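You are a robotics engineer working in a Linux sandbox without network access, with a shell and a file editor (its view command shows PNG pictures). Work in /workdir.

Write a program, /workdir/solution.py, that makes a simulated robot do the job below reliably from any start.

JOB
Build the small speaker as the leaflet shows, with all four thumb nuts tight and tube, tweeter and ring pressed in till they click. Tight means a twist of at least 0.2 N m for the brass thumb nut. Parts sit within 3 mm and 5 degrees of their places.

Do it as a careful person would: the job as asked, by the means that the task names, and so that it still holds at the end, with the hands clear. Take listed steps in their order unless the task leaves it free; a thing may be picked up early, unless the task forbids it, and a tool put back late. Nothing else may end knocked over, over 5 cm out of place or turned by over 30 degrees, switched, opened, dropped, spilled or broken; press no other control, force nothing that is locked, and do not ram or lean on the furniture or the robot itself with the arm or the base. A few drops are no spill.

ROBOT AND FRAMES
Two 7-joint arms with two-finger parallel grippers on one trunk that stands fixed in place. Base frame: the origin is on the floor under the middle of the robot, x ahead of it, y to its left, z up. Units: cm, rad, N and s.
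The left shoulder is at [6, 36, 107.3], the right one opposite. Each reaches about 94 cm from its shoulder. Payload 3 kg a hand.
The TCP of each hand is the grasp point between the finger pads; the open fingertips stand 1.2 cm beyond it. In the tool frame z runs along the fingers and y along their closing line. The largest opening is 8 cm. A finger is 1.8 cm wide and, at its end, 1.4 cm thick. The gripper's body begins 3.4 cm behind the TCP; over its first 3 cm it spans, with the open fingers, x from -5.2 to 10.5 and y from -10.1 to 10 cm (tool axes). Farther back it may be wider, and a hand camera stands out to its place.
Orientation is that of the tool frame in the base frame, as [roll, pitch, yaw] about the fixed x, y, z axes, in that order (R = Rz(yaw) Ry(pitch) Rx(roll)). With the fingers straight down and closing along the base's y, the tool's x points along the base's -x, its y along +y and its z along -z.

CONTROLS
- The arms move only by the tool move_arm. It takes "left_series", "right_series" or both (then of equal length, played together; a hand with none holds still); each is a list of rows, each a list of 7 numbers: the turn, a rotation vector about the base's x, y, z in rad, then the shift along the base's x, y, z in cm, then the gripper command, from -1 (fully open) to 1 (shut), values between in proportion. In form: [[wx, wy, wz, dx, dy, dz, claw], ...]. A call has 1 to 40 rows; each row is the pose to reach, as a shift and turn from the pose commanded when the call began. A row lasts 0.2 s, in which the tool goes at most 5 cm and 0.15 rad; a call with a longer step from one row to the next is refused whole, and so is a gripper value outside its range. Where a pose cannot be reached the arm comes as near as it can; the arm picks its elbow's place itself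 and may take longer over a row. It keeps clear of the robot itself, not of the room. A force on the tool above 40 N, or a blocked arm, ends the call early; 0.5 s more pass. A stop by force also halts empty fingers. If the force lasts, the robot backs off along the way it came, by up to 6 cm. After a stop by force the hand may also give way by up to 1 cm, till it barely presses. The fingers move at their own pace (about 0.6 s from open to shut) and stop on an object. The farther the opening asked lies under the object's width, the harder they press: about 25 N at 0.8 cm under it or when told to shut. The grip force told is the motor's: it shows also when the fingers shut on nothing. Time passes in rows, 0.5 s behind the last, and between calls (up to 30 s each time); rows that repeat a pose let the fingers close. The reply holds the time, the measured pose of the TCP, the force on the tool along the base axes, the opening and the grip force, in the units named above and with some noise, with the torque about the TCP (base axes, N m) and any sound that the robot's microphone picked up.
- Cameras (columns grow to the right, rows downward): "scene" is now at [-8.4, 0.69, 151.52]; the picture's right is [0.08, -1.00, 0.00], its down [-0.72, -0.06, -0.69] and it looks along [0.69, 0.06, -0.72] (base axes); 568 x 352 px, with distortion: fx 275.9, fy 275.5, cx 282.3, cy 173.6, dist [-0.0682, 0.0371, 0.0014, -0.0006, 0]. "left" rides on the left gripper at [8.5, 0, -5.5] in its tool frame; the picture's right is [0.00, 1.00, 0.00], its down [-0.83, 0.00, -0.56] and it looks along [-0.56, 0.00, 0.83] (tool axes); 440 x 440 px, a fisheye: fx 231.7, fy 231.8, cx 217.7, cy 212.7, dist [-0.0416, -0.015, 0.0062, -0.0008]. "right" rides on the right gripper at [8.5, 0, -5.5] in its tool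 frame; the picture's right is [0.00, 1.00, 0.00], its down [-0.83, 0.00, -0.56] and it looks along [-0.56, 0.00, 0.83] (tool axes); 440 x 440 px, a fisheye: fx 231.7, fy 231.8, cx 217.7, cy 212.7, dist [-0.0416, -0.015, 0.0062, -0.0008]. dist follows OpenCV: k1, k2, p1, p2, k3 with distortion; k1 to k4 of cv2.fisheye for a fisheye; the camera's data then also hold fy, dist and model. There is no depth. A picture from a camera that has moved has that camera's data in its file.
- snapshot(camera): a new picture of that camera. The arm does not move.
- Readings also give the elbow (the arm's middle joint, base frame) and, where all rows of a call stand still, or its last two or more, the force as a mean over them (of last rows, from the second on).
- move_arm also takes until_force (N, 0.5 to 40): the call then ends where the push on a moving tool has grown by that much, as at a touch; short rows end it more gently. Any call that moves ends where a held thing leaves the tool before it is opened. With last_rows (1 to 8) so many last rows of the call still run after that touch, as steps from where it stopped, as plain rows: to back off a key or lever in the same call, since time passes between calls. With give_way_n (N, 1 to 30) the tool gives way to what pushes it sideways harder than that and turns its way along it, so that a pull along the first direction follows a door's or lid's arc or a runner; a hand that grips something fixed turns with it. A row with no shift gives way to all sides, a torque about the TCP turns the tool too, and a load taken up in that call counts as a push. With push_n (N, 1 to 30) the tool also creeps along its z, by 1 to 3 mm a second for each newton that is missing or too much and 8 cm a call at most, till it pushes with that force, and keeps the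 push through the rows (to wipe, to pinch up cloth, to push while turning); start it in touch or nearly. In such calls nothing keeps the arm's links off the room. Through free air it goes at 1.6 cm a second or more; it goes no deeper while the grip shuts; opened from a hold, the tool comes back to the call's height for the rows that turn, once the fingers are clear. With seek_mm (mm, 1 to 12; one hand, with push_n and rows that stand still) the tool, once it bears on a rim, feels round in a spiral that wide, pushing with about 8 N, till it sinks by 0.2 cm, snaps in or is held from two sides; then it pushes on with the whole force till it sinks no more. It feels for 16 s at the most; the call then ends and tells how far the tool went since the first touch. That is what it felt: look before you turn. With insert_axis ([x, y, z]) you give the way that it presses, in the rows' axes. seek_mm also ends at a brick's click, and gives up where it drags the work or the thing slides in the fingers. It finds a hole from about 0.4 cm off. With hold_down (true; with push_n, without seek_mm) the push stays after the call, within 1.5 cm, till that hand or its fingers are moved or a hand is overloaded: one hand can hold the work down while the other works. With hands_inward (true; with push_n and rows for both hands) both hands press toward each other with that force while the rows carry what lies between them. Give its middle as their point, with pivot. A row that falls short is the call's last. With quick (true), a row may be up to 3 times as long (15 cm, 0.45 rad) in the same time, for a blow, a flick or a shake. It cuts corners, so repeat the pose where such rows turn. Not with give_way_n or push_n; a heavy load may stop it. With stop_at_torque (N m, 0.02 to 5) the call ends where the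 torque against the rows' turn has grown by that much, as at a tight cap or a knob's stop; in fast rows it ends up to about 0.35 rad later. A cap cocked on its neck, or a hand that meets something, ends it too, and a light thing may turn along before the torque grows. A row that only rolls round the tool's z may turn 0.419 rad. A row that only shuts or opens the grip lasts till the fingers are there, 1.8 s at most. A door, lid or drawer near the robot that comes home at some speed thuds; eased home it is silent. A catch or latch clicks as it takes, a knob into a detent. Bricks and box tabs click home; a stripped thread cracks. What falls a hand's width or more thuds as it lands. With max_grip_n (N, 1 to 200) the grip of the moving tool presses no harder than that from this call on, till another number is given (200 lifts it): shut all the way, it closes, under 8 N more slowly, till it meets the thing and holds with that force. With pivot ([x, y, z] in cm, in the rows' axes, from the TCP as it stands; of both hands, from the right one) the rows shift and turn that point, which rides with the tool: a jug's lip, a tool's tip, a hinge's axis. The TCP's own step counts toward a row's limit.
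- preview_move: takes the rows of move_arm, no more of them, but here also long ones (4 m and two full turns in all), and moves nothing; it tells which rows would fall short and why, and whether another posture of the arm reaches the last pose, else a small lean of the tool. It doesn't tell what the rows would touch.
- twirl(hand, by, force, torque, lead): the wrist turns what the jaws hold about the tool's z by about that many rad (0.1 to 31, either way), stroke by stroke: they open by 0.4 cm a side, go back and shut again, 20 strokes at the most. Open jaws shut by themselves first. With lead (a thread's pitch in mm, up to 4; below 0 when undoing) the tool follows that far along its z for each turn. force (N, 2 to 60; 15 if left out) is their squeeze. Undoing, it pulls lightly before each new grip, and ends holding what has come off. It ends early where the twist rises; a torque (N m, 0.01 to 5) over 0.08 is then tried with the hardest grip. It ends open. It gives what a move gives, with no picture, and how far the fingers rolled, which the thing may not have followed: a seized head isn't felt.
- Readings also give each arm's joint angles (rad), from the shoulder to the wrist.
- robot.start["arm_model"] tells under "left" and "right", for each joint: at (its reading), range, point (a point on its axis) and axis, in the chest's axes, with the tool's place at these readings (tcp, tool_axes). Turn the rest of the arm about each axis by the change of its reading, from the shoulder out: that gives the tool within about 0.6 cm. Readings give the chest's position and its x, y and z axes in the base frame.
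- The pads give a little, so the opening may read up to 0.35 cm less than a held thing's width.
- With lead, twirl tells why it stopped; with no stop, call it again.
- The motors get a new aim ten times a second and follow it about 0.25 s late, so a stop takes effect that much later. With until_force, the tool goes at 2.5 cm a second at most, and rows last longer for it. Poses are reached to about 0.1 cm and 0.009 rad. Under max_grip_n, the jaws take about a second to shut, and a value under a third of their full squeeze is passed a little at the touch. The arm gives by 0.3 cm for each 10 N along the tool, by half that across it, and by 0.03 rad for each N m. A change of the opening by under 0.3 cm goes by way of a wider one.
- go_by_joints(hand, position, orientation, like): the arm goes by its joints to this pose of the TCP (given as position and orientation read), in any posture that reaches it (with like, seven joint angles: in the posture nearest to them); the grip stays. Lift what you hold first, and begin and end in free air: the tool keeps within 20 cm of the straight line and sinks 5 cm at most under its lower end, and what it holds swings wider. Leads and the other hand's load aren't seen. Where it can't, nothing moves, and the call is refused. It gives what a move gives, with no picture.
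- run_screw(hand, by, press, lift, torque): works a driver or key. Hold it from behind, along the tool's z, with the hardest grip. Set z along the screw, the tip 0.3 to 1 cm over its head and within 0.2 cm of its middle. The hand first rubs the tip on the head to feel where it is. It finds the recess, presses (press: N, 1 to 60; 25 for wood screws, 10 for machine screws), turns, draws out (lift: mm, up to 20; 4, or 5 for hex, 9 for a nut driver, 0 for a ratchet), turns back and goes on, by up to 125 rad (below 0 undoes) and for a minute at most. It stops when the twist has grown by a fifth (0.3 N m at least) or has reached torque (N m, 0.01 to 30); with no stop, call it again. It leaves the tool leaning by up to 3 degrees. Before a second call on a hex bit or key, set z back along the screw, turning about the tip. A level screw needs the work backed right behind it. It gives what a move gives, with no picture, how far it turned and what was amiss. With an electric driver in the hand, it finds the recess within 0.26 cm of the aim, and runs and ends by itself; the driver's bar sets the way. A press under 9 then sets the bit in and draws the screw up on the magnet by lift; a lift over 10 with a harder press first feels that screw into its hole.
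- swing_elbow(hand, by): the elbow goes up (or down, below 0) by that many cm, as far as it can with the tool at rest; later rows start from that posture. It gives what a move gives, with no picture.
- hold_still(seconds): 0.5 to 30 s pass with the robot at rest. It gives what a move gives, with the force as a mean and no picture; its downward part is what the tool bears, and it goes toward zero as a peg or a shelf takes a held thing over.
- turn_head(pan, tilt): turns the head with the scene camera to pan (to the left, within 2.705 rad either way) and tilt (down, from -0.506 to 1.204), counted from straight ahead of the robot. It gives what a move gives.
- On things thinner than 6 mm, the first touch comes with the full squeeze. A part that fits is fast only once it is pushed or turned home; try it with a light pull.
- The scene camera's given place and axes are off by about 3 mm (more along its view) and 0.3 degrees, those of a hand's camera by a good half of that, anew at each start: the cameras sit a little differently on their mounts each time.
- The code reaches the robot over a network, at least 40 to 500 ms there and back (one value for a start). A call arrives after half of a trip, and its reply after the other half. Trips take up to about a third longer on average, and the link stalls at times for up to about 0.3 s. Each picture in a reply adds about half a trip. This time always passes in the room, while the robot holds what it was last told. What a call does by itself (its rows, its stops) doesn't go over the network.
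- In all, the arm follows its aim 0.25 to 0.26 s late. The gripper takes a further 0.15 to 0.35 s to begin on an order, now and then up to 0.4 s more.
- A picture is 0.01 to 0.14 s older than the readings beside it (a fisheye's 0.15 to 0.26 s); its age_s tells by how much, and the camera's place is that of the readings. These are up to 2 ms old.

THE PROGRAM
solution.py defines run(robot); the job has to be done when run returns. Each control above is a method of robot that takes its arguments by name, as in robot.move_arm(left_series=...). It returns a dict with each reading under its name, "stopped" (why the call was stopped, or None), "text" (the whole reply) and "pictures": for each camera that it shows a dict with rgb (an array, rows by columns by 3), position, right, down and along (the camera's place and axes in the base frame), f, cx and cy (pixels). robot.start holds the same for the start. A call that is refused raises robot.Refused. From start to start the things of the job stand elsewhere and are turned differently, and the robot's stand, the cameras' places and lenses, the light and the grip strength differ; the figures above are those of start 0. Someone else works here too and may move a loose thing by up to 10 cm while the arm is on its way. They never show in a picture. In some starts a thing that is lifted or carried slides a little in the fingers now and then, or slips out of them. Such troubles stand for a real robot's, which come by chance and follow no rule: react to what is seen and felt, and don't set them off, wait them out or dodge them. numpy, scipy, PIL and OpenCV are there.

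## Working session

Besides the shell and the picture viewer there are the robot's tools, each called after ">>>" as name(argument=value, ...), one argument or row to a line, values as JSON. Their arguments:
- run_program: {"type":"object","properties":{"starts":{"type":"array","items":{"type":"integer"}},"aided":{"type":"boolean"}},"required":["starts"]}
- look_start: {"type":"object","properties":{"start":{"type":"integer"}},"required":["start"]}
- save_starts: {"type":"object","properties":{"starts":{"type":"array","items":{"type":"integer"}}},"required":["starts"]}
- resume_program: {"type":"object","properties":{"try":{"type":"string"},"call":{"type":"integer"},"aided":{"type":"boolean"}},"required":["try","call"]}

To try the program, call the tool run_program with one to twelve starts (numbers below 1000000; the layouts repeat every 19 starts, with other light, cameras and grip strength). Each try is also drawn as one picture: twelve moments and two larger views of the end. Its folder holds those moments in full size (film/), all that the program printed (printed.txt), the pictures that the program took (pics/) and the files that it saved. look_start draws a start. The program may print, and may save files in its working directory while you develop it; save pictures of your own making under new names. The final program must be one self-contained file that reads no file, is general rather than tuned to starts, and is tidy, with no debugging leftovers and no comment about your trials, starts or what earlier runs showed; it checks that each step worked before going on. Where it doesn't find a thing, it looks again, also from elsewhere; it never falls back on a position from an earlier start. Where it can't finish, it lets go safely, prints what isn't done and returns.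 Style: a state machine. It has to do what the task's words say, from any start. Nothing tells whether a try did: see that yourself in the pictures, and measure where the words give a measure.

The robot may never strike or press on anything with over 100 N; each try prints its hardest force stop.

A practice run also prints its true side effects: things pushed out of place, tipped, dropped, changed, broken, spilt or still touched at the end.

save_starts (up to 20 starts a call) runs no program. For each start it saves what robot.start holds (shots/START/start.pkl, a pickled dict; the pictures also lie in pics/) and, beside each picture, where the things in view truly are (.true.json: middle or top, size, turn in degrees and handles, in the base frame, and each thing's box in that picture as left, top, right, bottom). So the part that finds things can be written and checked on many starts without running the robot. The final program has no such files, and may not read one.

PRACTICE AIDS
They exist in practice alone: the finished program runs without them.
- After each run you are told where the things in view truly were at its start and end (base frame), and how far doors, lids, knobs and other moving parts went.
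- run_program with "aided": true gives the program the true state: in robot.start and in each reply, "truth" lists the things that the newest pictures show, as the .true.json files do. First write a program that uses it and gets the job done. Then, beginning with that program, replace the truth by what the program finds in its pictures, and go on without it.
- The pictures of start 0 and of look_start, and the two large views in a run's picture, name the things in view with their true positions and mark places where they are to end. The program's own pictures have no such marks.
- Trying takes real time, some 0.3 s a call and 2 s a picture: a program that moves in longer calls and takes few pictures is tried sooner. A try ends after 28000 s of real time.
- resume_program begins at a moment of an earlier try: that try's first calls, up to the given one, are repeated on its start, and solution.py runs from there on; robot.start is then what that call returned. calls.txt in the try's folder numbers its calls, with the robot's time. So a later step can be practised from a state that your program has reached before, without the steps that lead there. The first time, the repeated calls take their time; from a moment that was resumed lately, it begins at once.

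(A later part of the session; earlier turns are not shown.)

```bash
cd /workdir && cat dev/src/80_job.py
```

```text
# ---------------------------------------------------------------- the job, as a state machine

SEATED, TIGHT = 0.12, 0.2  # N m at which a nut bears on the woofer, and at which it is tight
THREAD_PITCH = 0.1
PATIENCE = 10  # troubles borne on one step
MEETING = (54, 0, 98)  # where the hands pass a part
CLICKING = (TUBE, TWEETER, RING)


class Job:
    """Each state is a method that does one thing, checks it, and returns the next state or raises Trouble."""

    def __init__(self, robot):
        self.robot = robot
        self.readings = {**robot.start, "clicks": 0}
        self.arms = [Arm(robot, self.readings, side) for side in ("right", "left")]
        self.bench = Bench()
        self.planner = Planner(self.bench, self.arms)
        self.step = self.part = self.grasp = self.goal = None
        self.begin_step()

    def begin_step(self):
        self.troubles = self.rounds = self.searches = self.surveys = self.tries = self.nudges = 0
        self.failed_grasps = []
        self.waiting = []
        self.stuck = []
        self.readings["clicks"] = 0

    def run(self):
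        state = self.find_bench
        while state:
            try:
                state = state()
            except (Trouble, self.robot.Refused) as trouble:
                print(f"{self.step.title if self.step else 'start'}: {trouble}")
                self.troubles += 1
                if state in (self.locate, self.pick) and self.grasp:
                    self.failed_grasps.append(self.grasp)
                endings = {self.finish: self.withdraw, self.withdraw: None}
                state = endings.get(state, self.recover if self.troubles <= PATIENCE else self.finish)
        undone = [step.title for step in self.bench.steps if not step.done]
        print("Not done: " + ", ".join(undone) if undone else "The speaker is built.")

    # ---- moving and looking

    @property
    def place(self):
        return self.bench.cabinet @ self.step.place

    def use(self, arm):
        if arm is not self.arm:
            self.park()
            self.arm = arm

    def park(self):
        self.travel(self.arm.rest)
        if self.arm.splay > 7:
            self.arm.raise_elbow()

    def travel(self, goal, rest=0):
        """Go over everything to the goal, and by feel where it lies close to something."""
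        arm = self.arm
        waypoints = route(arm, goal, self.bench.terrain())
        high = waypoints[-1].p[2] > goal.p[2] + 0.1
        if arm.move(*waypoints, rest=0 if high else rest) or high and arm.feel(goal):
            raise Trouble("the hand met something on its way")

    def look_from(self, pose):
        self.arm.opening = 8.0
        self.travel(pose, rest=2)
        return self.arm.look()

    def look_at(self, target, offset, turns):
        """Pictures of the target, one for each of these turns of the hand."""
        terrain, arm = self.bench.terrain(), self.arm
        return [self.look_from(vantage(arm, target, arm.bearing(target) - arm.sign * (t + np.array([0, 0.3, -0.3])),
                                       terrain, offset)) for t in turns]

    def nearest_arm(self, point):
        return min(self.arms, key=lambda arm: norm(point - arm.shoulder) - 4 * (arm is self.arm))

    def sight_cabinet(self, views):
        """Bring the cabinet's pose up to date; False if the pictures don't show it where it was."""
        bench, arm = self.bench, self.arm
        others = bench.loose_bodies() + ([(arm.load.kind.solid, views[-1].tool @ arm.held)] if arm.load else [])
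        riders = [(solid, place) for solid, place in bench.fittings if solid is not PAD]
        pose = fit(bench.housing, bench.cabinet, views, others, ON_GROUND, (9, 5, 2.5, 2), riders)
        if edge_support(bench.housing, pose, views, others + [(solid, pose @ place) for solid, place in riders]) < 0.3:
            return False
        bench.cabinet = pose.levelled().at_height(bench.cabinet.p[2])
        return True

    def sight_load(self, view):
        """Bring up to date how the load sits in the fingers."""
        solid, before = self.arm.load.kind.solid, view.tool @ self.arm.held
        spin = 0.05 if solid is BOARD else 0.01
        sag = 0.02 * (solid is BAFFLE)
        firm = stiffness((0.2, 0.03, 0.01 + 5 * sag), (0.002 + sag, 0.002 + sag, spin), view.tool.R)
        slack = stiffness((0.5, 0.03, 0.5), (0.005, 0.25, 3 * spin), view.tool.R)
        best = Sighting(solid, fit(solid, before, [view], belief=firm), [view])
        slips = [(0, 0)] if best.good else itertools.product((0, 0.4), (0, 0.2, -0.2, 0.45, -0.45))
        starts = [view.tool @ PINCH @ Pose(UP * z, turn(EY * a)) @ PINCH.inverse() @ self.arm.held for z, a in slips]
        slid = max((sight(solid, start, [view], belief=slack) for start in starts), key=lambda seen: seen.edges + seen.colour)
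        if slid.edges + slid.colour > best.edges + best.colour + 0.15:
            best = slid
        self.arm.held = view.tool.inverse() @ best.pose

    def let_go(self, play):
        """Open the fingers by this much; the load is then a loose part again."""
        arm = self.arm
        if arm.load:
            arm.load.pose = arm.pose @ arm.held
            arm.load = None
        arm.grip(arm.gap + play)

    # ---- states: getting to know the bench

    def find_bench(self):
        for arm in self.arms[::-1]:
            arm.move(arm.pose.at_height(max(arm.pose.p[2], 100)), arm.rest)
        for gaze in (None, (0, 0.8), (0.3, 0.9), (-0.3, 0.9), (0, 0.55), (0, 1.1)):
            if gaze:
                self.arm.call("turn_head", pan=gaze[0], tilt=gaze[1])
            if self.bench.find_from_afar(View(self.robot.snapshot(camera="scene")["pictures"]["scene"], Camera())):
                return self.survey
        raise Trouble("the cabinet and the baffle are not in sight")

    def calibrate_camera(self):
        """Learn how this arm's camera sits from pictures of the baffle and the cabinet, and find both more exactly."""
        arm, bench = self.arm, self.bench
        baffle = bench.loose("baffle")[0]
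        views = []
        for yaw, lean, eye in ((0, 0.3, (-17, 3, 17)), (0, -0.45, (0, 0, 21)), (-1.3, -0.2, (-2, 6, 21)),
                               (-2.6, -0.2, (6, 3, 22)), (-0.5, 0, (6, 0, 24))):
            pose = Pose(R=turn(UP * yaw * arm.sign) @ turn(-EY * lean) @ DOWN)
            pose = pose.shifted(baffle.pose.p + np.multiply(eye, (1, arm.sign, 1)) - pose(CAMERA_MOUNT.p))
            views.append(self.look_from(arm.within_reach(pose)))
        seen = best_pose(BAFFLE, [baffle.pose.R, baffle.pose.R @ turn(UP * math.pi)], baffle.pose.p, views[1:4],
                         radius=2, heights=(-1.6, -0.8, 0, 0.8), belief=LEVEL)
        drift = seen.pose.p - baffle.pose.p
        cabinet = fit(CABINET, bench.cabinet.shifted(drift), views, belief=ON_GROUND, reaches=(8, 4))
        cabinet, pose = calibrate(arm.camera, views, [(CABINET, cabinet), (BAFFLE, seen.pose)])
        if min(edge_support(BAFFLE, pose, [view]) for view in views[:4]) < 0.4:
            arm.camera.seat = Pose()
            raise Trouble("the pictures of the baffle disagree")
        balance(arm.camera, views, pose)
        bench.mat = bench.mat.shifted(cabinet.p - bench.cabinet.p)
        bench.cabinet, baffle.pose = cabinet, pose

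    def survey_views(self, variant):
        """Pictures of this arm's side of the table, each variant from other places."""
        arm = self.arm
        spots = [(-4.5, 20), (4.5, 33), (-4.5, 44), (-13.5, 33)] + [(-13, 6), (9, 10)] * (variant > 0)
        yaw = -arm.sign * (0, 0.9, -0.5, 1.8)[variant % 4]
        return [self.look_from(arm.within_reach(tool_pose(self.bench.mat([x, y * arm.sign, 26 - 2 * (variant % 3)]), yaw)))
                for x, y in spots]

    def survey(self):
        bench = self.bench
        views, levels = [], []
        for arm in self.arms:
            self.use(arm)
            self.calibrate_camera()
            levels.append(bench.cabinet.p[2])
            views += self.survey_views(0)
        bench.cabinet = bench.cabinet.levelled().at_height(np.mean(levels))
        bench.mat = fit(MAT, bench.mat.at_height(np.mean(levels)), views, bench.bodies(), ON_GROUND)
        bench.find_parts(views, bench.mat.p, TABLE, KINDS.values())
        return self.choose

    def review(self):
        """Make sure that nothing has come into the hand's way, and that the cabinet has not been pushed."""
        bench = self.bench
        spot = np.append(self.arm.pose.p[:2], bench.terrain().height(self.arm.pose.p, 1.5))
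        views = self.look_at(spot, (5, 0, 16), (-0.5, 0.7))
        bench.follow_parts(views, spot)
        bench.find_parts(views, spot, 12, KINDS.values())
        views = self.look_at(bench.cabinet(UP * RIM), (5, 0, 16), [0])
        return self.choose if self.sight_cabinet(views) else self.find_cabinet

    def find_cabinet(self):
        """The cabinet is not where it was: look for it from the head."""
        bench = self.bench
        self.travel(self.arm.rest.at_height(bench.mat.p[2] + 22))
        view = View(self.robot.snapshot(camera="scene")["pictures"]["scene"], Camera())
        seen = sweep(bench.housing, bench.cabinet, [view])
        if seen.edges > 0.3:
            bench.cabinet = seen.pose.at_height(bench.cabinet.p[2])
        raise Trouble("the cabinet had to be looked for")

    def search(self):
        """Look for a missing part: where it was last, then all over the table."""
        bench, part = self.bench, self.part
        self.searches += 1
        if part.last_seen is not None and self.searches % 3:
            spot, part.last_seen = part.last_seen, None
            spot = np.append(spot[:2], bench.terrain().height(spot, 1.5))
            self.use(self.nearest_arm(spot))
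            views = self.look_at(spot, (5, 0, 16), (-0.5, 0.7))
            self.sight_cabinet(views)
            fallen_in = Sighting(part.kind.solid, self.place, views, bench.bodies())
            if part.kind is self.step.kind and fallen_in.good:
                part.pose = self.place
            elif part.kind.solid is BAFFLE:
                seen = sweep(BAFFLE, Pose(spot + UP * 0.4, bench.cabinet.R), views, bench.bodies())
                part.pose = seen.pose if seen.fair else None
            for on_top in (False, True):
                bench.find_parts(views, spot, 15, [part.kind], on_top)
            return self.choose
        self.surveys += 1
        for arm in sorted(self.arms, key=lambda arm: arm is not self.arm):
            self.use(arm)
            views = self.survey_views(self.surveys)
            for on_top in (False, True):
                bench.find_parts(views, bench.mat.p, TABLE + 6 * (self.surveys > 1), [part.kind], on_top)
            if part.pose:
                return self.choose
        self.troubles += 2
        raise Trouble(f"a {part.kind.name} is nowhere to be seen")

    # ---- states: taking a part

    def plan_grasp(self, favourite=None):
        self.grasp = self.planner.grasp(self.part, None if self.waiting else self.step, favourite, self.failed_grasps,
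                                        self.stuck + [grasp.part for grasp in self.waiting])
        return self.grasp

    def choose(self):
        """Go for a part just lost, else for that of the next step or for what has to be moved out of its way."""
        self.step = next((step for step in self.bench.steps if not step.done), None)
        self.rounds += 1
        if not self.step or self.rounds > 2 * PATIENCE:
            return self.finish
        if self.arm.splay > 14:
            self.park()
        lost = [part for part in self.bench.parts if not part.pose and part.last_seen is not None]
        self.part = lost[0] if lost else self.bench.part_for(self.step)
        if not self.part.pose:
            return self.search
        self.waiting = []
        while self.plan_grasp() and self.grasp.blockers:
            self.waiting.append(self.grasp)
            self.part = self.grasp.blockers[0]
        return self.slide_cabinet if self.grasp and not self.grasp.ready else self.locate

    def slide_cabinet(self):
        """Draw the cabinet over the mat, into reach or out of the hand's way."""
        bench, shift = self.bench, self.grasp.shift
        arm, grip, opening = max(self.planner.handles(), key=lambda handle: min(
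            handle[0].spare_reach((bench.cabinet @ handle[1]).shifted(by)) for by in (0, shift)))
        self.use(arm)
        arm.opening = opening
        self.travel((bench.cabinet @ grip).shifted(UP * 4), rest=2)
        if not self.sight_cabinet([arm.look()]):
            return self.find_cabinet
        goal = bench.cabinet @ grip
        arm.move(goal.shifted(UP * 2), pace=1)
        arm.feel(goal)
        if norm(arm.pose.p - goal.p) > 0.3:
            raise Trouble("the fingers missed their hold on the cabinet")
        arm.grip(0)
        if arm.gap > 0.7:
            arm.move(arm.pose.shifted(shift), pace=0.6)
            bench.cabinet = bench.cabinet.shifted(flat(arm.pose.p - goal.p))
        arm.grip(arm.gap + 0.7)
        arm.move(arm.pose.shifted(UP * 2), arm.pose.shifted(UP * 6), pace=1.5, rest=1)
        return self.choose if self.sight_cabinet([arm.look()]) else self.find_cabinet

    def sight_part(self, views):
        """Bring the part's pose up to date; False if the last picture doesn't show it there."""
        part, solid = self.part, self.part.kind.solid
        others = self.bench.bodies(part)
        seen = sight(solid, part.pose, views, others)
        if not seen.good or seen.pose.tilt > 0.3 and len(views) < 3:
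            foot = np.append(part.pose(solid.middle)[:2], part.pose(solid.creases[0])[:, 2].min())
            seen = max(seen, identify(part.kind, foot, views, others))
        if solid in (NUT, RING):
            seen = max(seen, sight(solid, overturned(solid, seen.pose), views, others))
        last = Sighting(solid, seen.pose, views[-1:], others)
        if not seen.fair or last.shown > 0.4 and (last.colour < 0.55 or last.edges < 0.2):
            part.last_seen, part.pose = part.pose.p, None
            return False
        off = seen.middle - self.place(solid.middle)
        if part.kind is not self.step.kind or seen.pose.tilt > 0.4 or off[2] > 0.17 or norm(flat(off)) > 0.5:
            part.pose = self.bench.settle(part, seen, views)
        elif solid is PAD:
            part.pose = sight(solid, seen.pose.levelled().at_height(self.place.p[2]), views, others, ON_GROUND).pose
        else:
            part.pose = standing(self.place.p, seen.pose.yaw)  # so low, its pegs, studs or hole leave it no play
        return True

    def next_in_place(self):
        """The state that goes on with the part where it lies; None if it has to be picked up."""
        part, solid = self.part, self.part.kind.solid
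        off = self.place.inverse() @ part.pose
        if solid is NUT and norm(flat(off.p)) < 0.35 and off.tilt < 0.15 and off.p[2] < 0.5:
            self.goal = tool_pose(self.place(UP * off.p[2] + self.step.kind.grip.p))
< truncated lines 299-311 >
...arm
        if grasp:
            yaws = arm.lean_and_yaw(grasp.pose)[1] + np.array([0.9, -0.9, 1.4, -1.4, 0.55, -0.55]) * arm.sign
            views = [self.look_from(vantage(arm, top, yaws, self.bench.terrain(), (2, 0, 7)))]
            views.append(self.look_from(grasp.approach))
        else:
            views = self.look_at(top, (3, 0, 8), (-0.5, 0.6))
        for _ in range(3):
            if not self.sight_part(views):
                raise Trouble(f"the {part.kind.name} is not where it was")
            self.bench.follow_parts(views, part.pose.p, part)
            if not self.waiting and self.next_in_place():
                return self.next_in_place()
            grasp = self.plan_grasp(grasp)
            if not grasp:
                self.stuck.append(part)
                raise Trouble(f"the {part.kind.name} cannot be gripped as it lies")
            if not grasp.ready:
                return self.choose
            if norm(grasp.arm.pose.p - grasp.approach.p) < 1.5 and grasp.arm.pose.angle_to(grasp.pose) < 0.3:
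                break
            self.use(grasp.arm)
            views.append(self.look_from(grasp.approach))
        return self.pick

    def pick(self):
        arm, part, grasp = self.arm, self.part, self.grasp
        arm.opening = grasp.opening
        arm.move(grasp.approach.toward(grasp.pose, 0.4), pace=1.2)
        if arm.feel(grasp.pose):
            arm.move(arm.pose.shifted(UP * 0.06))
        miss = arm.pose.local(grasp.pose.p)
        if norm(miss) > 0.4 or arm.pose.angle_to(grasp.pose) > 0.05:
            raise Trouble(f"the fingers did not get around the {part.kind.name}")
        arm.grip(0)
        if not (0.8 if grasp.rough else grasp.width - 0.45) < arm.gap < grasp.width + 0.25:
            raise Trouble(f"the fingers did not shut on the {part.kind.name} as planned")
        arm.take(part, grasp.held.shifted(miss * [1, 0, 1]))
        self.tries = 0
        arm.move(arm.pose.shifted(UP * 2), pace=0.8)
        return self.carry if grasp.direct else self.hand_over if grasp.inverted else self.set_down

    def hand_over(self):
        """Turn a part that lay upside down, by passing it to the other hand."""
        giver, part = self.arm, self.arm.load
        taker = next(arm for arm in self.arms if arm is not giver)
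        self.travel(tool_pose(MEETING, 0, -EX * giver.sign * QUARTER), rest=2)
        self.sight_load(giver.look())
        goal = receiving_pose(taker, giver)
        taker.opening = part.kind.width + 1.8
        try:
            if not (taker.move(goal.shifted(-7 * goal.axis)) or taker.feel(goal)):
                taker.grip(0)
            if abs(taker.gap - part.kind.width) > 0.45:
                raise Trouble(f"the other hand did not get hold of the {part.kind.name}")
            taker.take(part, taker.pose.inverse() @ giver.pose @ giver.held)
            self.arm, giver.load = taker, None
        finally:
            idle = giver if self.arm is taker else taker
            idle.grip(idle.gap + 1.2)
            idle.move(idle.pose.shifted(-7 * idle.pose.axis), pace=1)
            idle.move(idle.rest)
        return self.set_down

    def set_down(self):
        """Stand the load on a free spot, to be taken anew."""
        arm, part = self.arm, self.arm.load
        self.sight_load(arm.look())
        goal = (self.planner.set_down_pose(arm, self.grasp.taker, self.waiting) or self.planner.set_down_pose(arm, arm, [])
                or self.grasp.pose)
        self.travel(goal.shifted(UP * 1.6))
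        arm.feel(goal.shifted(-UP * 0.4), pace=0.3, force=3)
        self.let_go(1.5)
        if part.pose.tilt < 0.5:
            part.pose = part.pose.levelled().at_height(self.bench.mat.p[2])
        depth = 1.2 - arm.held(part.kind.solid.creases[0])[:, 2].min()
        arm.move(arm.pose.shifted(-arm.pose.axis * (depth + 1.2)), pace=0.6)
        return self.choose

    # ---- states: fitting a part

    def carry(self):
        """Hold the part just above its place and line it up by sight; the baffle is first tipped to see past it."""
        arm, kind = self.arm, self.step.kind
        above = UP * (kind.entry + 0.9)
        if kind.solid is BAFFLE:
            self.travel(seat(arm, kind, self.place, arm.held).shifted(UP * 12).turned(-EY * 0.6), rest=2)
            if not self.sight_cabinet([arm.look()]):
                return self.find_cabinet
        for _ in range(3):
            self.travel(seat(arm, kind, self.place, arm.held).shifted(above), rest=2)
            view = arm.look()
            self.sight_load(view)
            if kind.solid is not BAFFLE and not self.sight_cabinet([view]):
                return self.find_cabinet
            self.goal = seat(arm, kind, self.place, arm.held).shifted(arm.pose.p - view.tool.p)
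            lean = norm(arm.lean_and_yaw(self.goal)[0])
            if kind.solid in (BOARD, NUT) and (lean > 0.05 or abs(arm.held.p[0]) > 0.4) or lean > 0.25:
                return self.set_down
            if norm(flat(self.goal.p - arm.pose.p)) < 0.7 and arm.pose.angle_to(self.goal) < 0.06:
                arm.move(self.goal.shifted(above - UP * 0.4), pace=0.5)
                return {PAD: self.lay_in, NUT: self.start_nut}.get(kind.solid, self.insert)
        raise Trouble("the part could not be lined up")

    def lower(self, goal, slack):
        """Lower the load by feel till it is within the slack of the goal, or clicks; True if it got there."""
        arm = self.arm
        sought = False
        for _ in range(6):
            before = arm.pose.p[2]
            arm.feel(goal.shifted(-UP * slack), pace=0.5 if before > goal.p[2] + 4.5 else 0.3)
            if arm.pose.p[2] < goal.p[2] + slack or self.readings["clicks"] > 0:
                return True
            if before - arm.pose.p[2] < 0.1:
                if sought:
                    return False
                arm.move(arm.pose, rest=1, push_n=5, seek_mm=3)
                goal, sought = Pose(arm.pose.p, goal.R).at_height(goal.p[2]), True
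        return False

    def lay_in(self):
        """The end wall leaves the fingers no room near the floor, so a pad is let go as low as they get."""
        goal = self.goal.at_height(self.bench.cabinet.p[2] + RIM - 0.4)
        self.arm.feel(goal)
        if self.arm.pose.p[2] > goal.p[2] + 0.6:
            raise Trouble("the pad caught on something")
        self.let_go(0.4)
        return self.check

    def nudge_pad(self):
        """Draw a pad over the cabinet's floor toward its place, under the fingertips."""
        self.use(self.nearest_arm(self.place.p))
        arm = self.arm
        arm.opening = 0.8
        path = self.planner.drag_path(arm, self.part, self.place)
        self.nudges += 1
        if not path or self.nudges > PATIENCE:
            raise Trouble("the pad cannot be drawn to its place")
        self.travel(path[0].shifted(UP * 0.7))
        arm.feel(path[0].shifted(-UP * 0.4), pace=0.15, force=1.5)
        if abs(arm.pose.p[2] - path[0].p[2]) > 0.35:
            raise Trouble("the fingertips missed the pad")
        arm.move(*[pose.at_height(arm.aim.p[2] - 0.08) for pose in path], pace=0.15, push_n=2)
        arm.move(arm.pose.shifted(UP), pace=0.5)
        self.part.pose = path[-1] @ path[0].inverse() @ self.part.pose
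        return self.check

    def insert(self):
        solid = self.step.kind.solid
        if not (self.lower(self.goal.shifted(UP * 0.6), 0.15) if solid is RING else self.lower(self.goal, 0.4)):
            raise Trouble("the part does not go down into its place")
        self.let_go(0.8)
        return self.press if solid in CLICKING else self.check

    def touch_home(self, step, force):
        """Press a clicking part with the fingertips; a tweeter under its ring is held by the flange instead."""
        arm, kind = self.arm, step.kind
        covered = kind.solid is TWEETER and self.step.kind.solid is RING
        top, arm.opening = {TUBE: (4.47, 2.2), TWEETER: (2.45, 3.0), RING: (1.28, 3.2)}[kind.solid]
        if covered:
            top, arm.opening = 1.85, 5.6
        goal = tool_pose(self.bench.cabinet(step.place.p + UP * (top + 1.2)), self.bench.cabinet.yaw)
        self.travel(goal.shifted(UP * 3.6))
        if covered:
            arm.feel(goal)
            arm.grip(0, max_grip_n=10)
            if self.readings["clicks"] < 1:
                arm.feel(goal.shifted(-UP * 0.4), pace=0.1, force=force)
            arm.grip(5.6, max_grip_n=200)
        else:
            arm.feel(goal.shifted(UP * 0.8))
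            arm.feel(goal.shifted(-UP * (0.3 + 0.05 * force)), pace=0.15, force=force)
        arm.move(arm.pose.shifted(UP * 3.5), pace=1)

    def press(self):
        """Press the part in till it clicks; if a catch pops open meanwhile, press the parts before it again too."""
        steps = [step for step in self.bench.steps[::-1] if step.kind.solid in CLICKING and (step.done or step is self.step)]
        self.arm.move(self.arm.pose.shifted(UP * 2.5), pace=1)
        for force, step in itertools.product((4, 7, 12), steps):
            if self.readings["clicks"] > 0:
                break
            self.touch_home(step, force)
        if self.readings["clicks"] < 1:
            raise Trouble("no click was heard")
        return self.check

    def start_nut(self):
        """Set the nut on its stud, turn it into the thread under a light push, and try it with a pull."""
        arm = self.arm
        if not self.lower(self.goal.shifted(UP * (STUD_TOP - 0.35 - self.step.place.p[2])), 0.25):
            raise Trouble("the nut does not find its stud")
        axis = Pose(arm.pose(arm.held.p))
        arm.move(*[axis @ standing([0, 0, 0], -a) @ axis.inverse() @ arm.pose for a in np.linspace(0, 2 * ROLL, 20)[1:]], push_n=4)
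        self.goal = tool_pose(arm.pose(arm.held.p * [1, 1, 0]), arm.lean_and_yaw(arm.pose)[1])
        if not arm.feel(arm.pose.shifted(UP * 0.9), pace=0.1, force=8) or arm.pose.p[2] > self.goal.p[2] + 0.25:
            raise Trouble("the nut did not catch its thread")
        self.let_go(0.9)
        arm.move(self.goal)
        return self.spin_nut

    def reach_nut(self):
        """Put the open fingers around a nut that is on its thread already."""
        self.use(self.nearest_arm(self.goal.p))
        self.arm.opening = self.step.kind.width + 0.9
        self.travel(self.goal)
        return self.spin_nut

    def wind_back(self, yaw):
        """Open the fingers and turn them back around the nut, to this yaw from the wrist's middle."""
        arm = self.arm
        arm.opening = self.step.kind.width + 0.9
        shift = self.goal.p - arm.aim.p
        back = arm.lean_and_yaw(arm.aim)[1] - arm.middle_yaw(self.goal.p) - yaw
        arm.play([arm.row(), arm.row(shift=shift), *arm.roll_rows(back, shift=shift)], max_grip_n=200)

    def spin_nut(self):
        """Run the nut down in long strokes, with a grip so light that it slips before the thread is strained."""
        arm, kind = self.arm, self.step.kind
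        lowest = self.place(kind.grip.p)[2]
        for _ in range(11):
            self.goal = self.goal.at_height(max(lowest, self.goal.p[2] - THREAD_PITCH * ROLL / math.pi))
            self.wind_back(ROLL)
            arm.opening = 0
            stopped = arm.play([arm.row(), *arm.roll_rows(2 * ROLL)], max_grip_n=15, stop_at_torque=SEATED)["stopped"]
            if abs(arm.gap - kind.width) > 0.4:
                raise Trouble("the nut is not between the fingers")
            if stopped:
                return self.tighten
        raise Trouble("the nut does not come to bear")

    def tighten(self):
        """Turn the nut slowly, with the full grip, till it has stood up to the twist twice.

        The stop counts from the twist at the call's start. A weak grip may slip, so later strokes ask a little less."""
        arm = self.arm
        for twist in np.linspace(TIGHT + 0.08, TIGHT + 0.03, 4):
            self.wind_back(1.5)
            arm.grip(0)
            strokes = (arm.play(arm.roll_rows(1.25, step=0.07), stop_at_torque=max(0.1, twist - arm.twist)) for _ in range(2))
            if all("torque" in str(reply["stopped"]) for reply in strokes):
                arm.grip(self.step.kind.width + 0.9)
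                self.part.pose = self.place
                return self.check
        raise Trouble("the nut did not come tight")

    def check(self):
        """See that the part sits in its place."""
        bench, part, arm = self.bench, self.part, self.arm
        solid = part.kind.solid
        top = self.place(UP * solid.high[2])
        yaw = arm.lean_and_yaw(arm.pose)[1]
        arm.move(arm.pose.at_height(max(arm.pose.p[2] + 1, top[2] + 2.5, bench.cabinet.p[2] + RIM + 1.5)), pace=1.5)
        views = [self.look_from(vantage(arm, top, (yaw, 0), bench.terrain(), (7.5 if solid is PAD else 3, 0, 8)))]
        self.sight_cabinet(views)
        seen = sight(solid, self.place, views, bench.bodies(part), ON_GROUND)
        if seen.edges > 0.47 and seen.colour > 0.82 and (solid is PAD or self.step.misfit(bench.cabinet, seen.pose) < 1):
            part.pose = seen.pose
        else:
            views += self.look_at(top, (5, 0, 9), (0.9,))
            self.sight_cabinet(views)
            part.pose = part.pose if self.nudges else self.place
            if not self.sight_part(views):
                raise Trouble("the part is not to be seen in its place")
        misfit = self.step.misfit(bench.cabinet, part.pose)
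        if misfit > min(1, 0.65 + 0.1 * self.nudges) and self.next_in_place() == self.nudge_pad:
            return self.nudge_pad
        if misfit > 1:
            raise Trouble("the part does not sit in its place")
        self.step.done = True
        bench.parts.remove(part)
        self.begin_step()
        return self.choose

    # ---- states: trouble and the end

    def recover(self):
        """Get clear; then try again with the load, or begin the step anew."""
        arm = self.arm
        if not self.step:
            return self.find_bench
        if not arm.load and arm.opening < 1:
            arm.grip(arm.gap + 0.8, max_grip_n=200)
        if arm.load and arm.feel(arm.pose.shifted(UP * 1.5), force=7):
            self.let_go(0.8)
        arm.move(arm.pose.shifted(UP * 3), pace=1)
        self.tries += 1
        if arm.load:
            return self.carry if self.grasp.direct and self.tries < 3 else self.set_down
        return self.review if self.troubles > 1 else self.choose

    def finish(self):
        if self.arm.load:
            self.set_down()
        return self.withdraw if self.bench.mat else None

    def withdraw(self):
        """Let go of whatever is still held, as low as the hand gets, and take the hand clear."""
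        if self.arm.load:
            with contextlib.suppress(Trouble):
                self.arm.feel(self.arm.pose.at_height(self.bench.mat.p[2]), force=3)
        self.let_go(0.8)
        self.park()


def run(robot):
    Job(robot).run()
```

```bash
cd /workdir && cat dev/src/75_plans.py
```

```text
# ---------------------------------------------------------------- planning

def lattice(blocks):
    points = []
    for _, _, x, y, z0, z1, a, b in blocks:
        runs = [np.linspace(c - h, c + h, math.ceil(h * 1.8) + 1) for c, h in ((x, a), (y, b))]
        points += itertools.product(*runs, (z0, z1))
    return np.array(points)


HAND_BODY = lattice(hand_blocks(0)[8:])
SHUT_FINGERS = lattice(hand_blocks(0.01)[:8])
PINCH = Pose(UP * 0.8)  # where the fingertips hold a part, in the tool frame
TALLEST = 5.6  # cm that a loose part stands above the mat
ELBOW_ROOM = Solid(rod(WHITE, 5.5, 0, 2))  # kept free about a part that is to be taken next
SLIDE_COST, MOVE_COST = 1.0, 3.0  # of sliding the cabinet, and of setting a part down on the way
PASS_COST, SNATCH_COST = 7.0, 22.0  # of passing a part to the other hand, and of a rough grasp


def fingers(opening):
    return SHUT_FINGERS + np.sign(SHUT_FINGERS) * EY * opening / 2


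def clearance(arm, pose, terrain, opening, margin=0.0, shifts=0.0):
    """How far the hand could sink from this pose, or from each shift of it, before it comes too near the terrain."""
    return np.minimum.reduce([terrain.room(pose(fingers(opening)) + shifts, 0.25 + margin),
                              terrain.room(pose(HAND_BODY) + shifts, 0.5 + margin) - 0.2,
                              terrain.room(arm.wrist(pose)[None] + shifts, 4) - 6.5])


def route(arm, goal, terrain):
    """Waypoints to above the goal that keep the hand and its load clear of everything.

    They also pass over any part that lies unknown, but a load is not lifted higher for that."""
    line = [arm.pose, *arm.way(arm.pose, [goal], 3.5)]
    points = np.vstack([HAND_BODY, fingers(arm.gap), fingers(arm.opening)])
    if arm.load:
        points = np.vstack([points, arm.held(arm.load.kind.solid.creases[0])])
    need = [pose.p[2] + max(0, 1.6 - terrain.room(pose(points), 2.5)) for pose in line]
    safe = [terrain.mat.p[2] + TALLEST - (points @ pose.R[2]).min() for pose in line]
    need = np.maximum(need, np.minimum(safe, np.maximum.accumulate(need)) if arm.load else safe)
    heights = np.minimum(np.maximum.accumulate(need), np.maximum.accumulate(need[::-1])[::-1])
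    return [pose.at_height(heights[max(0, k - 1):k + 2].max()) for k, pose in enumerate(line)] + [goal.at_height(need[-1])]


def vantage(arm, target, yaws, terrain, offset):
    """A pose with one of these yaws that has the target in clear view, at about this offset in the tool frame."""
    for (rise, lean), yaw in itertools.product(sorted(
            itertools.product((0, 3, 6, 10, 15), (0, 0.2, 0.4, 0.6, 0.8, -0.3)), key=lambda o: o[0] + 12 * abs(o[1])), yaws):
        pose = tool_pose([0, 0, 0], yaw, arm.outward(target) * lean)
        pose = pose.shifted(target - pose(offset) + UP * rise)
        sight = np.linspace(pose(CAMERA_MOUNT.p), target, 24)[:-4]
        if arm.reaches(pose) and clearance(arm, pose, terrain, 8, 1.5) > 1.5 and terrain.room(sight, 0.75) > 0:
            return pose
    return arm.within_reach(tool_pose(target + UP * 20, arm.bearing(target)))


def seat(arm, kind, place, held):
    """The tool's pose that puts a part, held so, at this place."""
    wish = arm.middle_yaw(place.p) + ROLL if kind.solid is NUT else place.yaw
    spin = wish - arm.lean_and_yaw(place @ held.inverse())[1]
    if not kind.round:
        spin -= wrap(spin, kind.period)
    return place @ standing([0, 0, 0], spin) @ held.inverse()


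def receiving_pose(taker, giver):
    """The pose in which the taker gets the giver's load in the proper grip, clear of the giver's fingers."""
    kind = giver.load.kind
    busy = giver.pose(fingers(giver.gap))

    def merit(pose):
        room = np.linalg.norm(pose(fingers(kind.width))[:, None] - busy, axis=2).min()
        return min(room, 1.5) - 0.1 * abs(taker.lean_and_yaw(pose)[1] - 0.35 * taker.sign)

    return max((giver.pose @ giver.held @ kind.grip @ Pose(R=spin) for spin in kind.holds[0][2]), key=merit)


def strain(arm, pose):
    """The cost of working at this pose: it grows as the arm comes to full stretch."""
    spare = arm.spare_reach(pose)
    return np.where(spare > 0, 2 * np.clip(1 - spare / 1.5, 0, 1) ** 2, np.inf)


class Grasp:
    """A way to take a part. A direct one allows fitting it; after any other it is set down for the taker.

    Before it can be used, its blockers have to be moved and the cabinet slid by its shift."""

    def __init__(self, arm, part, pose, part_pose, width, square, cost, rough=False):
        self.arm = self.taker = arm
        self.part = part
        self.pose = pose
        self.approach = pose.shifted(2.5 * (UP - pose.axis))
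        self.held = pose.inverse() @ part_pose
        self.width = width
        self.rough = rough
        self.opening = min(8.0, width + (1.1 if part.kind.solid is BAFFLE else 1.8))
        self.square = square
        self.cost = cost
        self.direct = False
        self.blockers = []
        self.shift = np.zeros(3)

    @property
    def ready(self):
        return not self.blockers and not self.shift.any()

    @property
    def inverted(self):
        """Whether the part is held by its underside, and large enough for the other hand to take it by its top."""
        return self.held.axis[2] > 0.92 and self.part.kind.solid is not NUT

    def like(self, other):
        return self.arm is other.arm and self.pose.angle_to(other.pose) < 0.25 and norm(self.pose.p - other.pose.p) < 2

    def clear_of_part(self):
        """Whether the open fingers get past the part to their hold, and the hand has room there."""
        solid = self.part.kind.solid
        hand = np.vstack([HAND_BODY, fingers(self.opening), fingers(self.width + 0.3)]) + UP * 0.1
        beside, across, depth = self.held(solid.creases[0]).T
        in_the_way = (abs(beside) < 0.9) & (abs(across) > self.opening / 2) & (-3.4 < depth) & (depth < 1.1)
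        return not (in_the_way.any() or solid.stuff_at(self.held.local(hand)).any())

    def clear_of(self, terrain, margin=0.0, shifts=0.0):
        least = -0.2 if self.rough or self.part.kind.solid is GASKET else 0.05
        return np.all([clearance(self.arm, self.pose.toward(self.approach, share), terrain, self.opening, margin, shifts)
                       > least for share in ((0,) if self.pose.axis[2] < -0.99 else (0, 0.4, 1))], axis=0)


class Stands:
    """The shifts by which the cabinet can be slid, the first being none, with their costs and the parts in their way."""

    def __init__(self, bench, arms, handles):
        shifts = np.array([(0, 0, 0), *itertools.product(np.arange(-8, 5.1, 0.5), np.arange(-12, 12.1, 0.5), [0])])
        ways = np.linspace(0.25, 1, 4)[:, None, None] * shifts[:, None, None]
        aground = [part for part in bench.parts if part.pose and not bench.carries(part)]
        movable = [part for part in aground if part.kind.solid not in (BAFFLE, GASKET)]
        fixed = Terrain(bench.mat, [(part.kind.solid, part.pose) for part in aground if part not in movable])
        rim = bench.cabinet(CABINET.creases[0][CABINET.creases[0][:, 2] < 0.01] + ways)
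        free = (abs(fixed.height(rim, 0.25) - bench.mat.p[2]) < 0.3).all((1, 2))
        free &= np.any([arm.spare_reach((bench.cabinet @ grip).shifted(shifts @ bench.cabinet.R.T)) > 0.2
                        for arm, grip, _ in handles], axis=0) & (np.linalg.norm(shifts, axis=1) > 0.9)
        free[0] = True
        self.shifts = shifts[free] @ bench.cabinet.R.T
        self.costs = 0.03 * abs(shifts[free, 1]) + 0.04 * shifts[free, 0]
        for k, step in enumerate([step for step in bench.steps if not step.done][1:6]):
            place = bench.cabinet @ step.place @ step.kind.grip
            source = (bench.part_for(step).pose or place).p
            arm = min(arms, key=lambda arm: norm(source - arm.shoulder))
            self.costs += 0.3 * 0.8 ** k * np.minimum(strain(arm, place.shifted(self.shifts)), 1)
        self.costs += SLIDE_COST - self.costs.min()
        self.costs[0] = 0
        self.blocked = {}
        for part in movable:
            points = part.kind.solid.creases[0]
            points = bench.cabinet.local(part.pose(points[::len(points) // 80 + 1]))
            self.blocked[part] = (abs(points - ways[free])[..., :2] < CABINET.high[:2] + 0.3).all(3).any((1, 2))
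            self.blocked[part][0] = False

    def costs_with(self, prices):
        """The costs, with those of moving the parts in the way; some parts have their own prices."""
        return self.costs + sum(np.where(blocked, prices.get(part, MOVE_COST), 0) for part, blocked in self.blocked.items())


class Planner:
    """Chooses grasps, free spots and the cabinet's stand from what is known of the bench."""

    def __init__(self, bench, arms):
        self.bench = bench
        self.arms = arms

    def handles(self):
        """(arm, grip in the cabinet's frame, opening) for each hold by which the cabinet can be slid now."""
        bench = self.bench
        holds = [(standing([-5.65, 0, RIM], QUARTER) @ Pose(R=DOWN), 3.3)]
        if bench.closed:
            solid = BAFFLE if bench.loose("tube") else WOOFER
            holds = [(step.place @ step.kind.grip, step.kind.width + 1.1) for step in bench.steps if step.kind.solid is solid]
        holds = [(arm, grip @ standing([0, 0, 0], spin), opening)
                 for arm, (grip, opening), spin in itertools.product(self.arms, holds, (0, math.pi))]
        return [(arm, grip, opening) for arm, grip, opening in holds if arm.reaches(bench.cabinet @ grip)]

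    def candidates(self, arm, part, ground):
        """The grasps of the part that the arm reaches, at the cost of their own awkwardness."""
        kind, base = part.kind, part.pose
        if kind.round:
            base = tool_pose(base.p, math.atan2(base.axis[1], base.axis[0]), swing(UP, base.axis + 1e-4 * EX)) @ Pose(R=DOWN)
        for number, (width, height, spins) in enumerate(kind.holds):
            pinch = base @ kind.grip.at_height(height) @ PINCH
            skews = np.arange(-4, 5) * 0.08 if len(spins) == 2 else [0]
            for spin, pitch, skew in itertools.product(spins, np.radians(np.arange(-180, 180, 7.5)), skews):
                deeper = max(0, width / 2 * abs(skew) - 0.46)
                pose = pinch @ Pose(R=spin @ turn(EY * pitch)) @ Pose(UP * deeper, turn(EX * skew)) @ PINCH.inverse()
                if pose.axis[2] > -0.6 or not arm.reaches(pose):
                    continue
                square = not (number or pitch or skew)
                lift = 0 if square or kind.solid is GASKET else np.clip(0.12 - ground.room(pose(fingers(width + 1)), 0.5), 0, 0.6)
                lean, yaw = arm.lean_and_yaw(pose)
                cost = (MOVE_COST * (not square) + norm(lean) ** 2 + 12 * abs(skew) + 2 * lift + 0.3 * number
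                        + 0.08 * abs(yaw - arm.bearing(pose.p)) + 0.3 * max(0, 1 - arm.spare_reach(pose))
                        + 0.004 * abs(pose.p[1] - arm.shoulder[1]))
                grasp = Grasp(arm, part, pose.shifted(UP * lift), base, width, square, cost)
                grasp.cost += PASS_COST if grasp.inverted else pitch ** 2 + 3 * max(0, pitch - 0.45, -pitch - 0.8)
                yield grasp

    def snatches(self, arm, part, ground):
        """As a last resort, rough grasps from above, in which the part may turn.

        To get deep into the open cabinet, the hand lies along it and dips one of its ends."""
        bench, solid = self.bench, part.kind.solid
        outline, middle = part.pose(solid.creases[0]), part.pose(solid.middle)
        pinches = [Pose(middle, turn(arm.outward(middle) * lean) @ spin) for spin in ANY_SPIN for lean in (0, 0.15, 0.3, 0.5)]
        if bench.carries(part) and not bench.closed:
            heights = np.linspace(middle[2], outline[:, 2].max() - 0.35, 3)
            turns = itertools.product(np.linspace(-0.4, 0.4, 21), np.linspace(-0.2, 0.2, 7), (0, 0.1, -0.1))
            pinches = [Pose(middle, bench.cabinet.R @ turn(by)).at_height(z) for by in turns for z in heights]
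        for pinch in pinches:
            pose = pinch @ Pose(R=DOWN) @ PINCH.inverse()
            pose = pose.shifted(UP * np.clip(0.12 - ground.room(pose(fingers(part.kind.width + 1)), 0.5), 0, 0.6))
            beside, across, depth = pose.local(outline).T
            across = across[(depth < 1.3) & (abs(beside) <= max(1.2, np.median(abs(beside))))]
            if len(across) and 1 < np.ptp(across) < 7.4 and arm.reaches(pose):
                width = np.ptp(across)
                cost = SNATCH_COST + pinch.tilt + 0.2 * (width + norm(pinch.p - middle))
                yield Grasp(arm, part, pose @ Pose(EY * (across.min() + width / 2)), part.pose, width, False, cost, rough=True)

    def grasp(self, part, step, favourite, refused, pinned):
        """The best grasp of the part, for this step or just to move it; None if there is none.

        It is by choice like the favourite and unlike the refused ones, and the pinned parts stay where they are."""
        bench, kind = self.bench, part.kind
        whole, bare, housing = bench.terrain(part), Terrain(bench.mat, []), bench.terrain(*bench.parts)
        near = {other: Terrain(bench.mat, [(other.kind.solid, other.pose)]) for other in bench.parts
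                if other.pose and 0 < norm(other.pose.p - part.pose.p) < 13 + other.kind.solid.radius}
        stands = Stands(bench, self.arms, [] if bench.carries(part) else self.handles())
        before = stands.costs_with(dict.fromkeys([part, *pinned], np.inf))
        onward = dict.fromkeys(self.arms, 0)
        if step:
            place = (bench.cabinet @ step.place @ kind.grip).shifted(stands.shifts)
            onward = {arm: (stands.costs_with({part: 0}) + strain(arm, place)).min() for arm in self.arms}
        shared = min(onward.values()) + 1 < max(onward.values()) and self.free_spots(kind, whole, *self.arms)
        grasps = [grasp for arm in self.arms for ways in (self.candidates, self.snatches) for grasp in ways(arm, part, bare)]
        for grasp in grasps:
            grasp.cost += 2 * sum(map(grasp.like, refused)) - 0.2 * bool(favourite and grasp.like(favourite))
        best, least = None, np.inf
        for grasp in sorted(grasps, key=lambda grasp: grasp.cost):
            if grasp.cost >= least:
                break
            if not grasp.clear_of(whole):
                grasp.opening = min(8.0, grasp.width + 0.85)
            if not (grasp.clear_of(bare) and grasp.arm.reaches(grasp.approach) and (grasp.square or grasp.clear_of_part())):
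                continue
            grasp.blockers = [other for other, terrain in near.items() if not grasp.clear_of(terrain)]
            grasp.cost += sum(np.inf if other in pinned else MOVE_COST + 0.7 for other in grasp.blockers)
            grasp.cost += 0.25 * sum(not grasp.clear_of(whole, margin) for margin in (0.5, 1.5))
            if grasp.cost >= least:
                continue
            clear = grasp.clear_of(housing, 0.25, -stands.shifts[:, None])
            clear[0] = grasp.clear_of(housing)
            grasp.taker = min(self.arms, key=lambda arm: onward[arm] + (arm is not grasp.arm)) if shared else grasp.arm
            later = min(20, onward[grasp.taker] + (grasp.taker is not grasp.arm)) + MOVE_COST * grasp.square
            now = np.full(len(clear), np.inf)
            if step and grasp.square:
                now = strain(grasp.arm, seat(grasp.arm, kind, bench.cabinet @ step.place, grasp.held).shifted(stands.shifts))
            costs = np.where(clear, grasp.cost + before + np.minimum(now, later), np.inf)
            k = costs.argmin()
            if costs[k] < least:
                best, least = grasp, costs[k]
                grasp.cost, grasp.shift, grasp.direct = least, stands.shifts[k], now[k] < later
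                grasp.blockers += [other for other, blocked in stands.blocked.items() if blocked[k]]
        return best

    def drag_path(self, arm, part, place):
        """Poses of the tool that draw a pad, under the fingertips, as far toward the place as there is room; or None."""
        cabinet, terrain = self.bench.cabinet, self.bench.terrain(part)
        pad = standing(part.pose(PAD.middle) + UP * PAD.middle[2] / abs(part.pose.axis[2]), part.pose.yaw)
        spin = wrap(place.yaw - pad.yaw, math.pi)
        # A pad follows a turn only while it slides, so a turn comes with a detour toward the cabinet's middle.
        detour = unit(flat(cabinet.p - place.p)) * min(1.5, 15 * abs(spin)) * (abs(spin) > 0.04)
        way = [standing(place.p + by, pad.yaw + spin).at_height(pad.p[2]) for by in (detour, 0)]
        holds = sorted(itertools.product((0, -0.6, 0.6, -1.2, 1.2), (0, -0.7, 0.7, -1.3, 1.3), np.arange(-0.6, 0.61, 0.1)), key=norm)
        for share, margin, (x, y, yaw) in itertools.product((1, 0.5, 0.25), (0.25, 0), holds):
            start = tool_pose(pad([x, y, 1.2]), cabinet.yaw + yaw)
            path = [start] + [pad.toward(goal, share) @ pad.inverse() @ start for goal in way]
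            if all(arm.reaches(pose) and clearance(arm, pose, terrain, arm.opening, margin) > -0.05
                   for pose in [start, *arm.way(start, path[1:], 0.8)]):
                return path
        return None

    def free_spots(self, kind, terrain, arm, taker):
        """(cost, point) for the spots on the mat where the arm can leave such a part for the taker; cheapest first."""
        level = self.bench.mat.p[2]
        size = kind.solid.high[1]
        spots = terrain.grid(self.bench.mat.p, MAT.high[:2], 1.5).reshape(-1, 3)
        grips = Pose(spots + kind.grip.p, DOWN)
        spare = np.minimum(arm.spare_reach(grips), taker.spare_reach(grips))
        free = (terrain.height(spots, size + 1.5) < level + 0.1) & (terrain.height(spots, -3.25) > level - 0.1)
        crowding = (CABINET.high[:2] + (9, 17) - abs(self.bench.cabinet.local(spots)[:, :2])).min(1).clip(0)
        costs = (0.3 * sum(terrain.height(spots, -margin) < level - 0.1 for margin in (4.5, 6.5)) + 0.3 * (spare < 3)
                 + 0.25 * sum(terrain.height(spots, size + margin) > level + h for margin, h in ((3.5, 0.5), (6, 3)))
                 + 0.15 * crowding)
        return [(costs[k], spots[k]) for k in np.argsort(costs) if free[k] and spare[k] > 1]

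    def set_down_pose(self, arm, taker, waiting):
        """The tool's pose that stands the load, as upright as may be, out of the way of the waiting grasps."""
        bench, kind = self.bench, arm.load.kind
        terrain = Terrain(bench.mat, bench.bodies() + [(ELBOW_ROOM, Pose(grasp.part.pose.p)) for grasp in waiting]
                          + [(CABINET, bench.cabinet.shifted(grasp.shift)) for grasp in waiting])
        spots = sorted(((cost + 0.015 * norm(spot - arm.pose.p) + (norm(flat(spot - arm.pose.p)) < 4), spot)
                        for cost, spot in self.free_spots(kind, terrain, arm, taker)), key=lambda option: option[0])
        slant = swing(-UP, arm.held.axis)
        options = []
        for (cost, spot), spin, tilt in itertools.product(
                spots[:25] + spots[25::4], np.arange(0, 6.2, math.pi / 6), np.arange(0, norm(slant) + 0.01, 0.12)):
            R = turn(UP * spin) @ (turn(-unit(slant) * tilt) @ arm.held.R).T
            pose = resting(kind.solid, R @ arm.held.R, spot) @ arm.held.inverse()
            if pose.axis[2] < -0.65 and arm.reaches(pose):
                yaw = arm.lean_and_yaw(pose)[1]
                # A part that may fall back is laid so that the hand can then take it the other way round.
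                one_way = tilt > 0.4 and abs(yaw - arm.middle_yaw(spot)) < 1
                options.append((cost + 3 * tilt + one_way + 0.08 * abs(yaw - arm.bearing(spot)), pose))
        outline = arm.held(kind.solid.creases[0])
        return next((pose for margin in (1.25, 0.5) for _, pose in sorted(options, key=lambda option: option[0])
                     if terrain.room(pose(outline), margin + 0.5) > -0.1
                     and clearance(arm, pose, terrain, arm.gap + 1.5, margin) > -0.2 * (kind.solid is GASKET)
                     and terrain.room(pose(HAND_BODY), 0.5 + margin) > 0.6), None)
```

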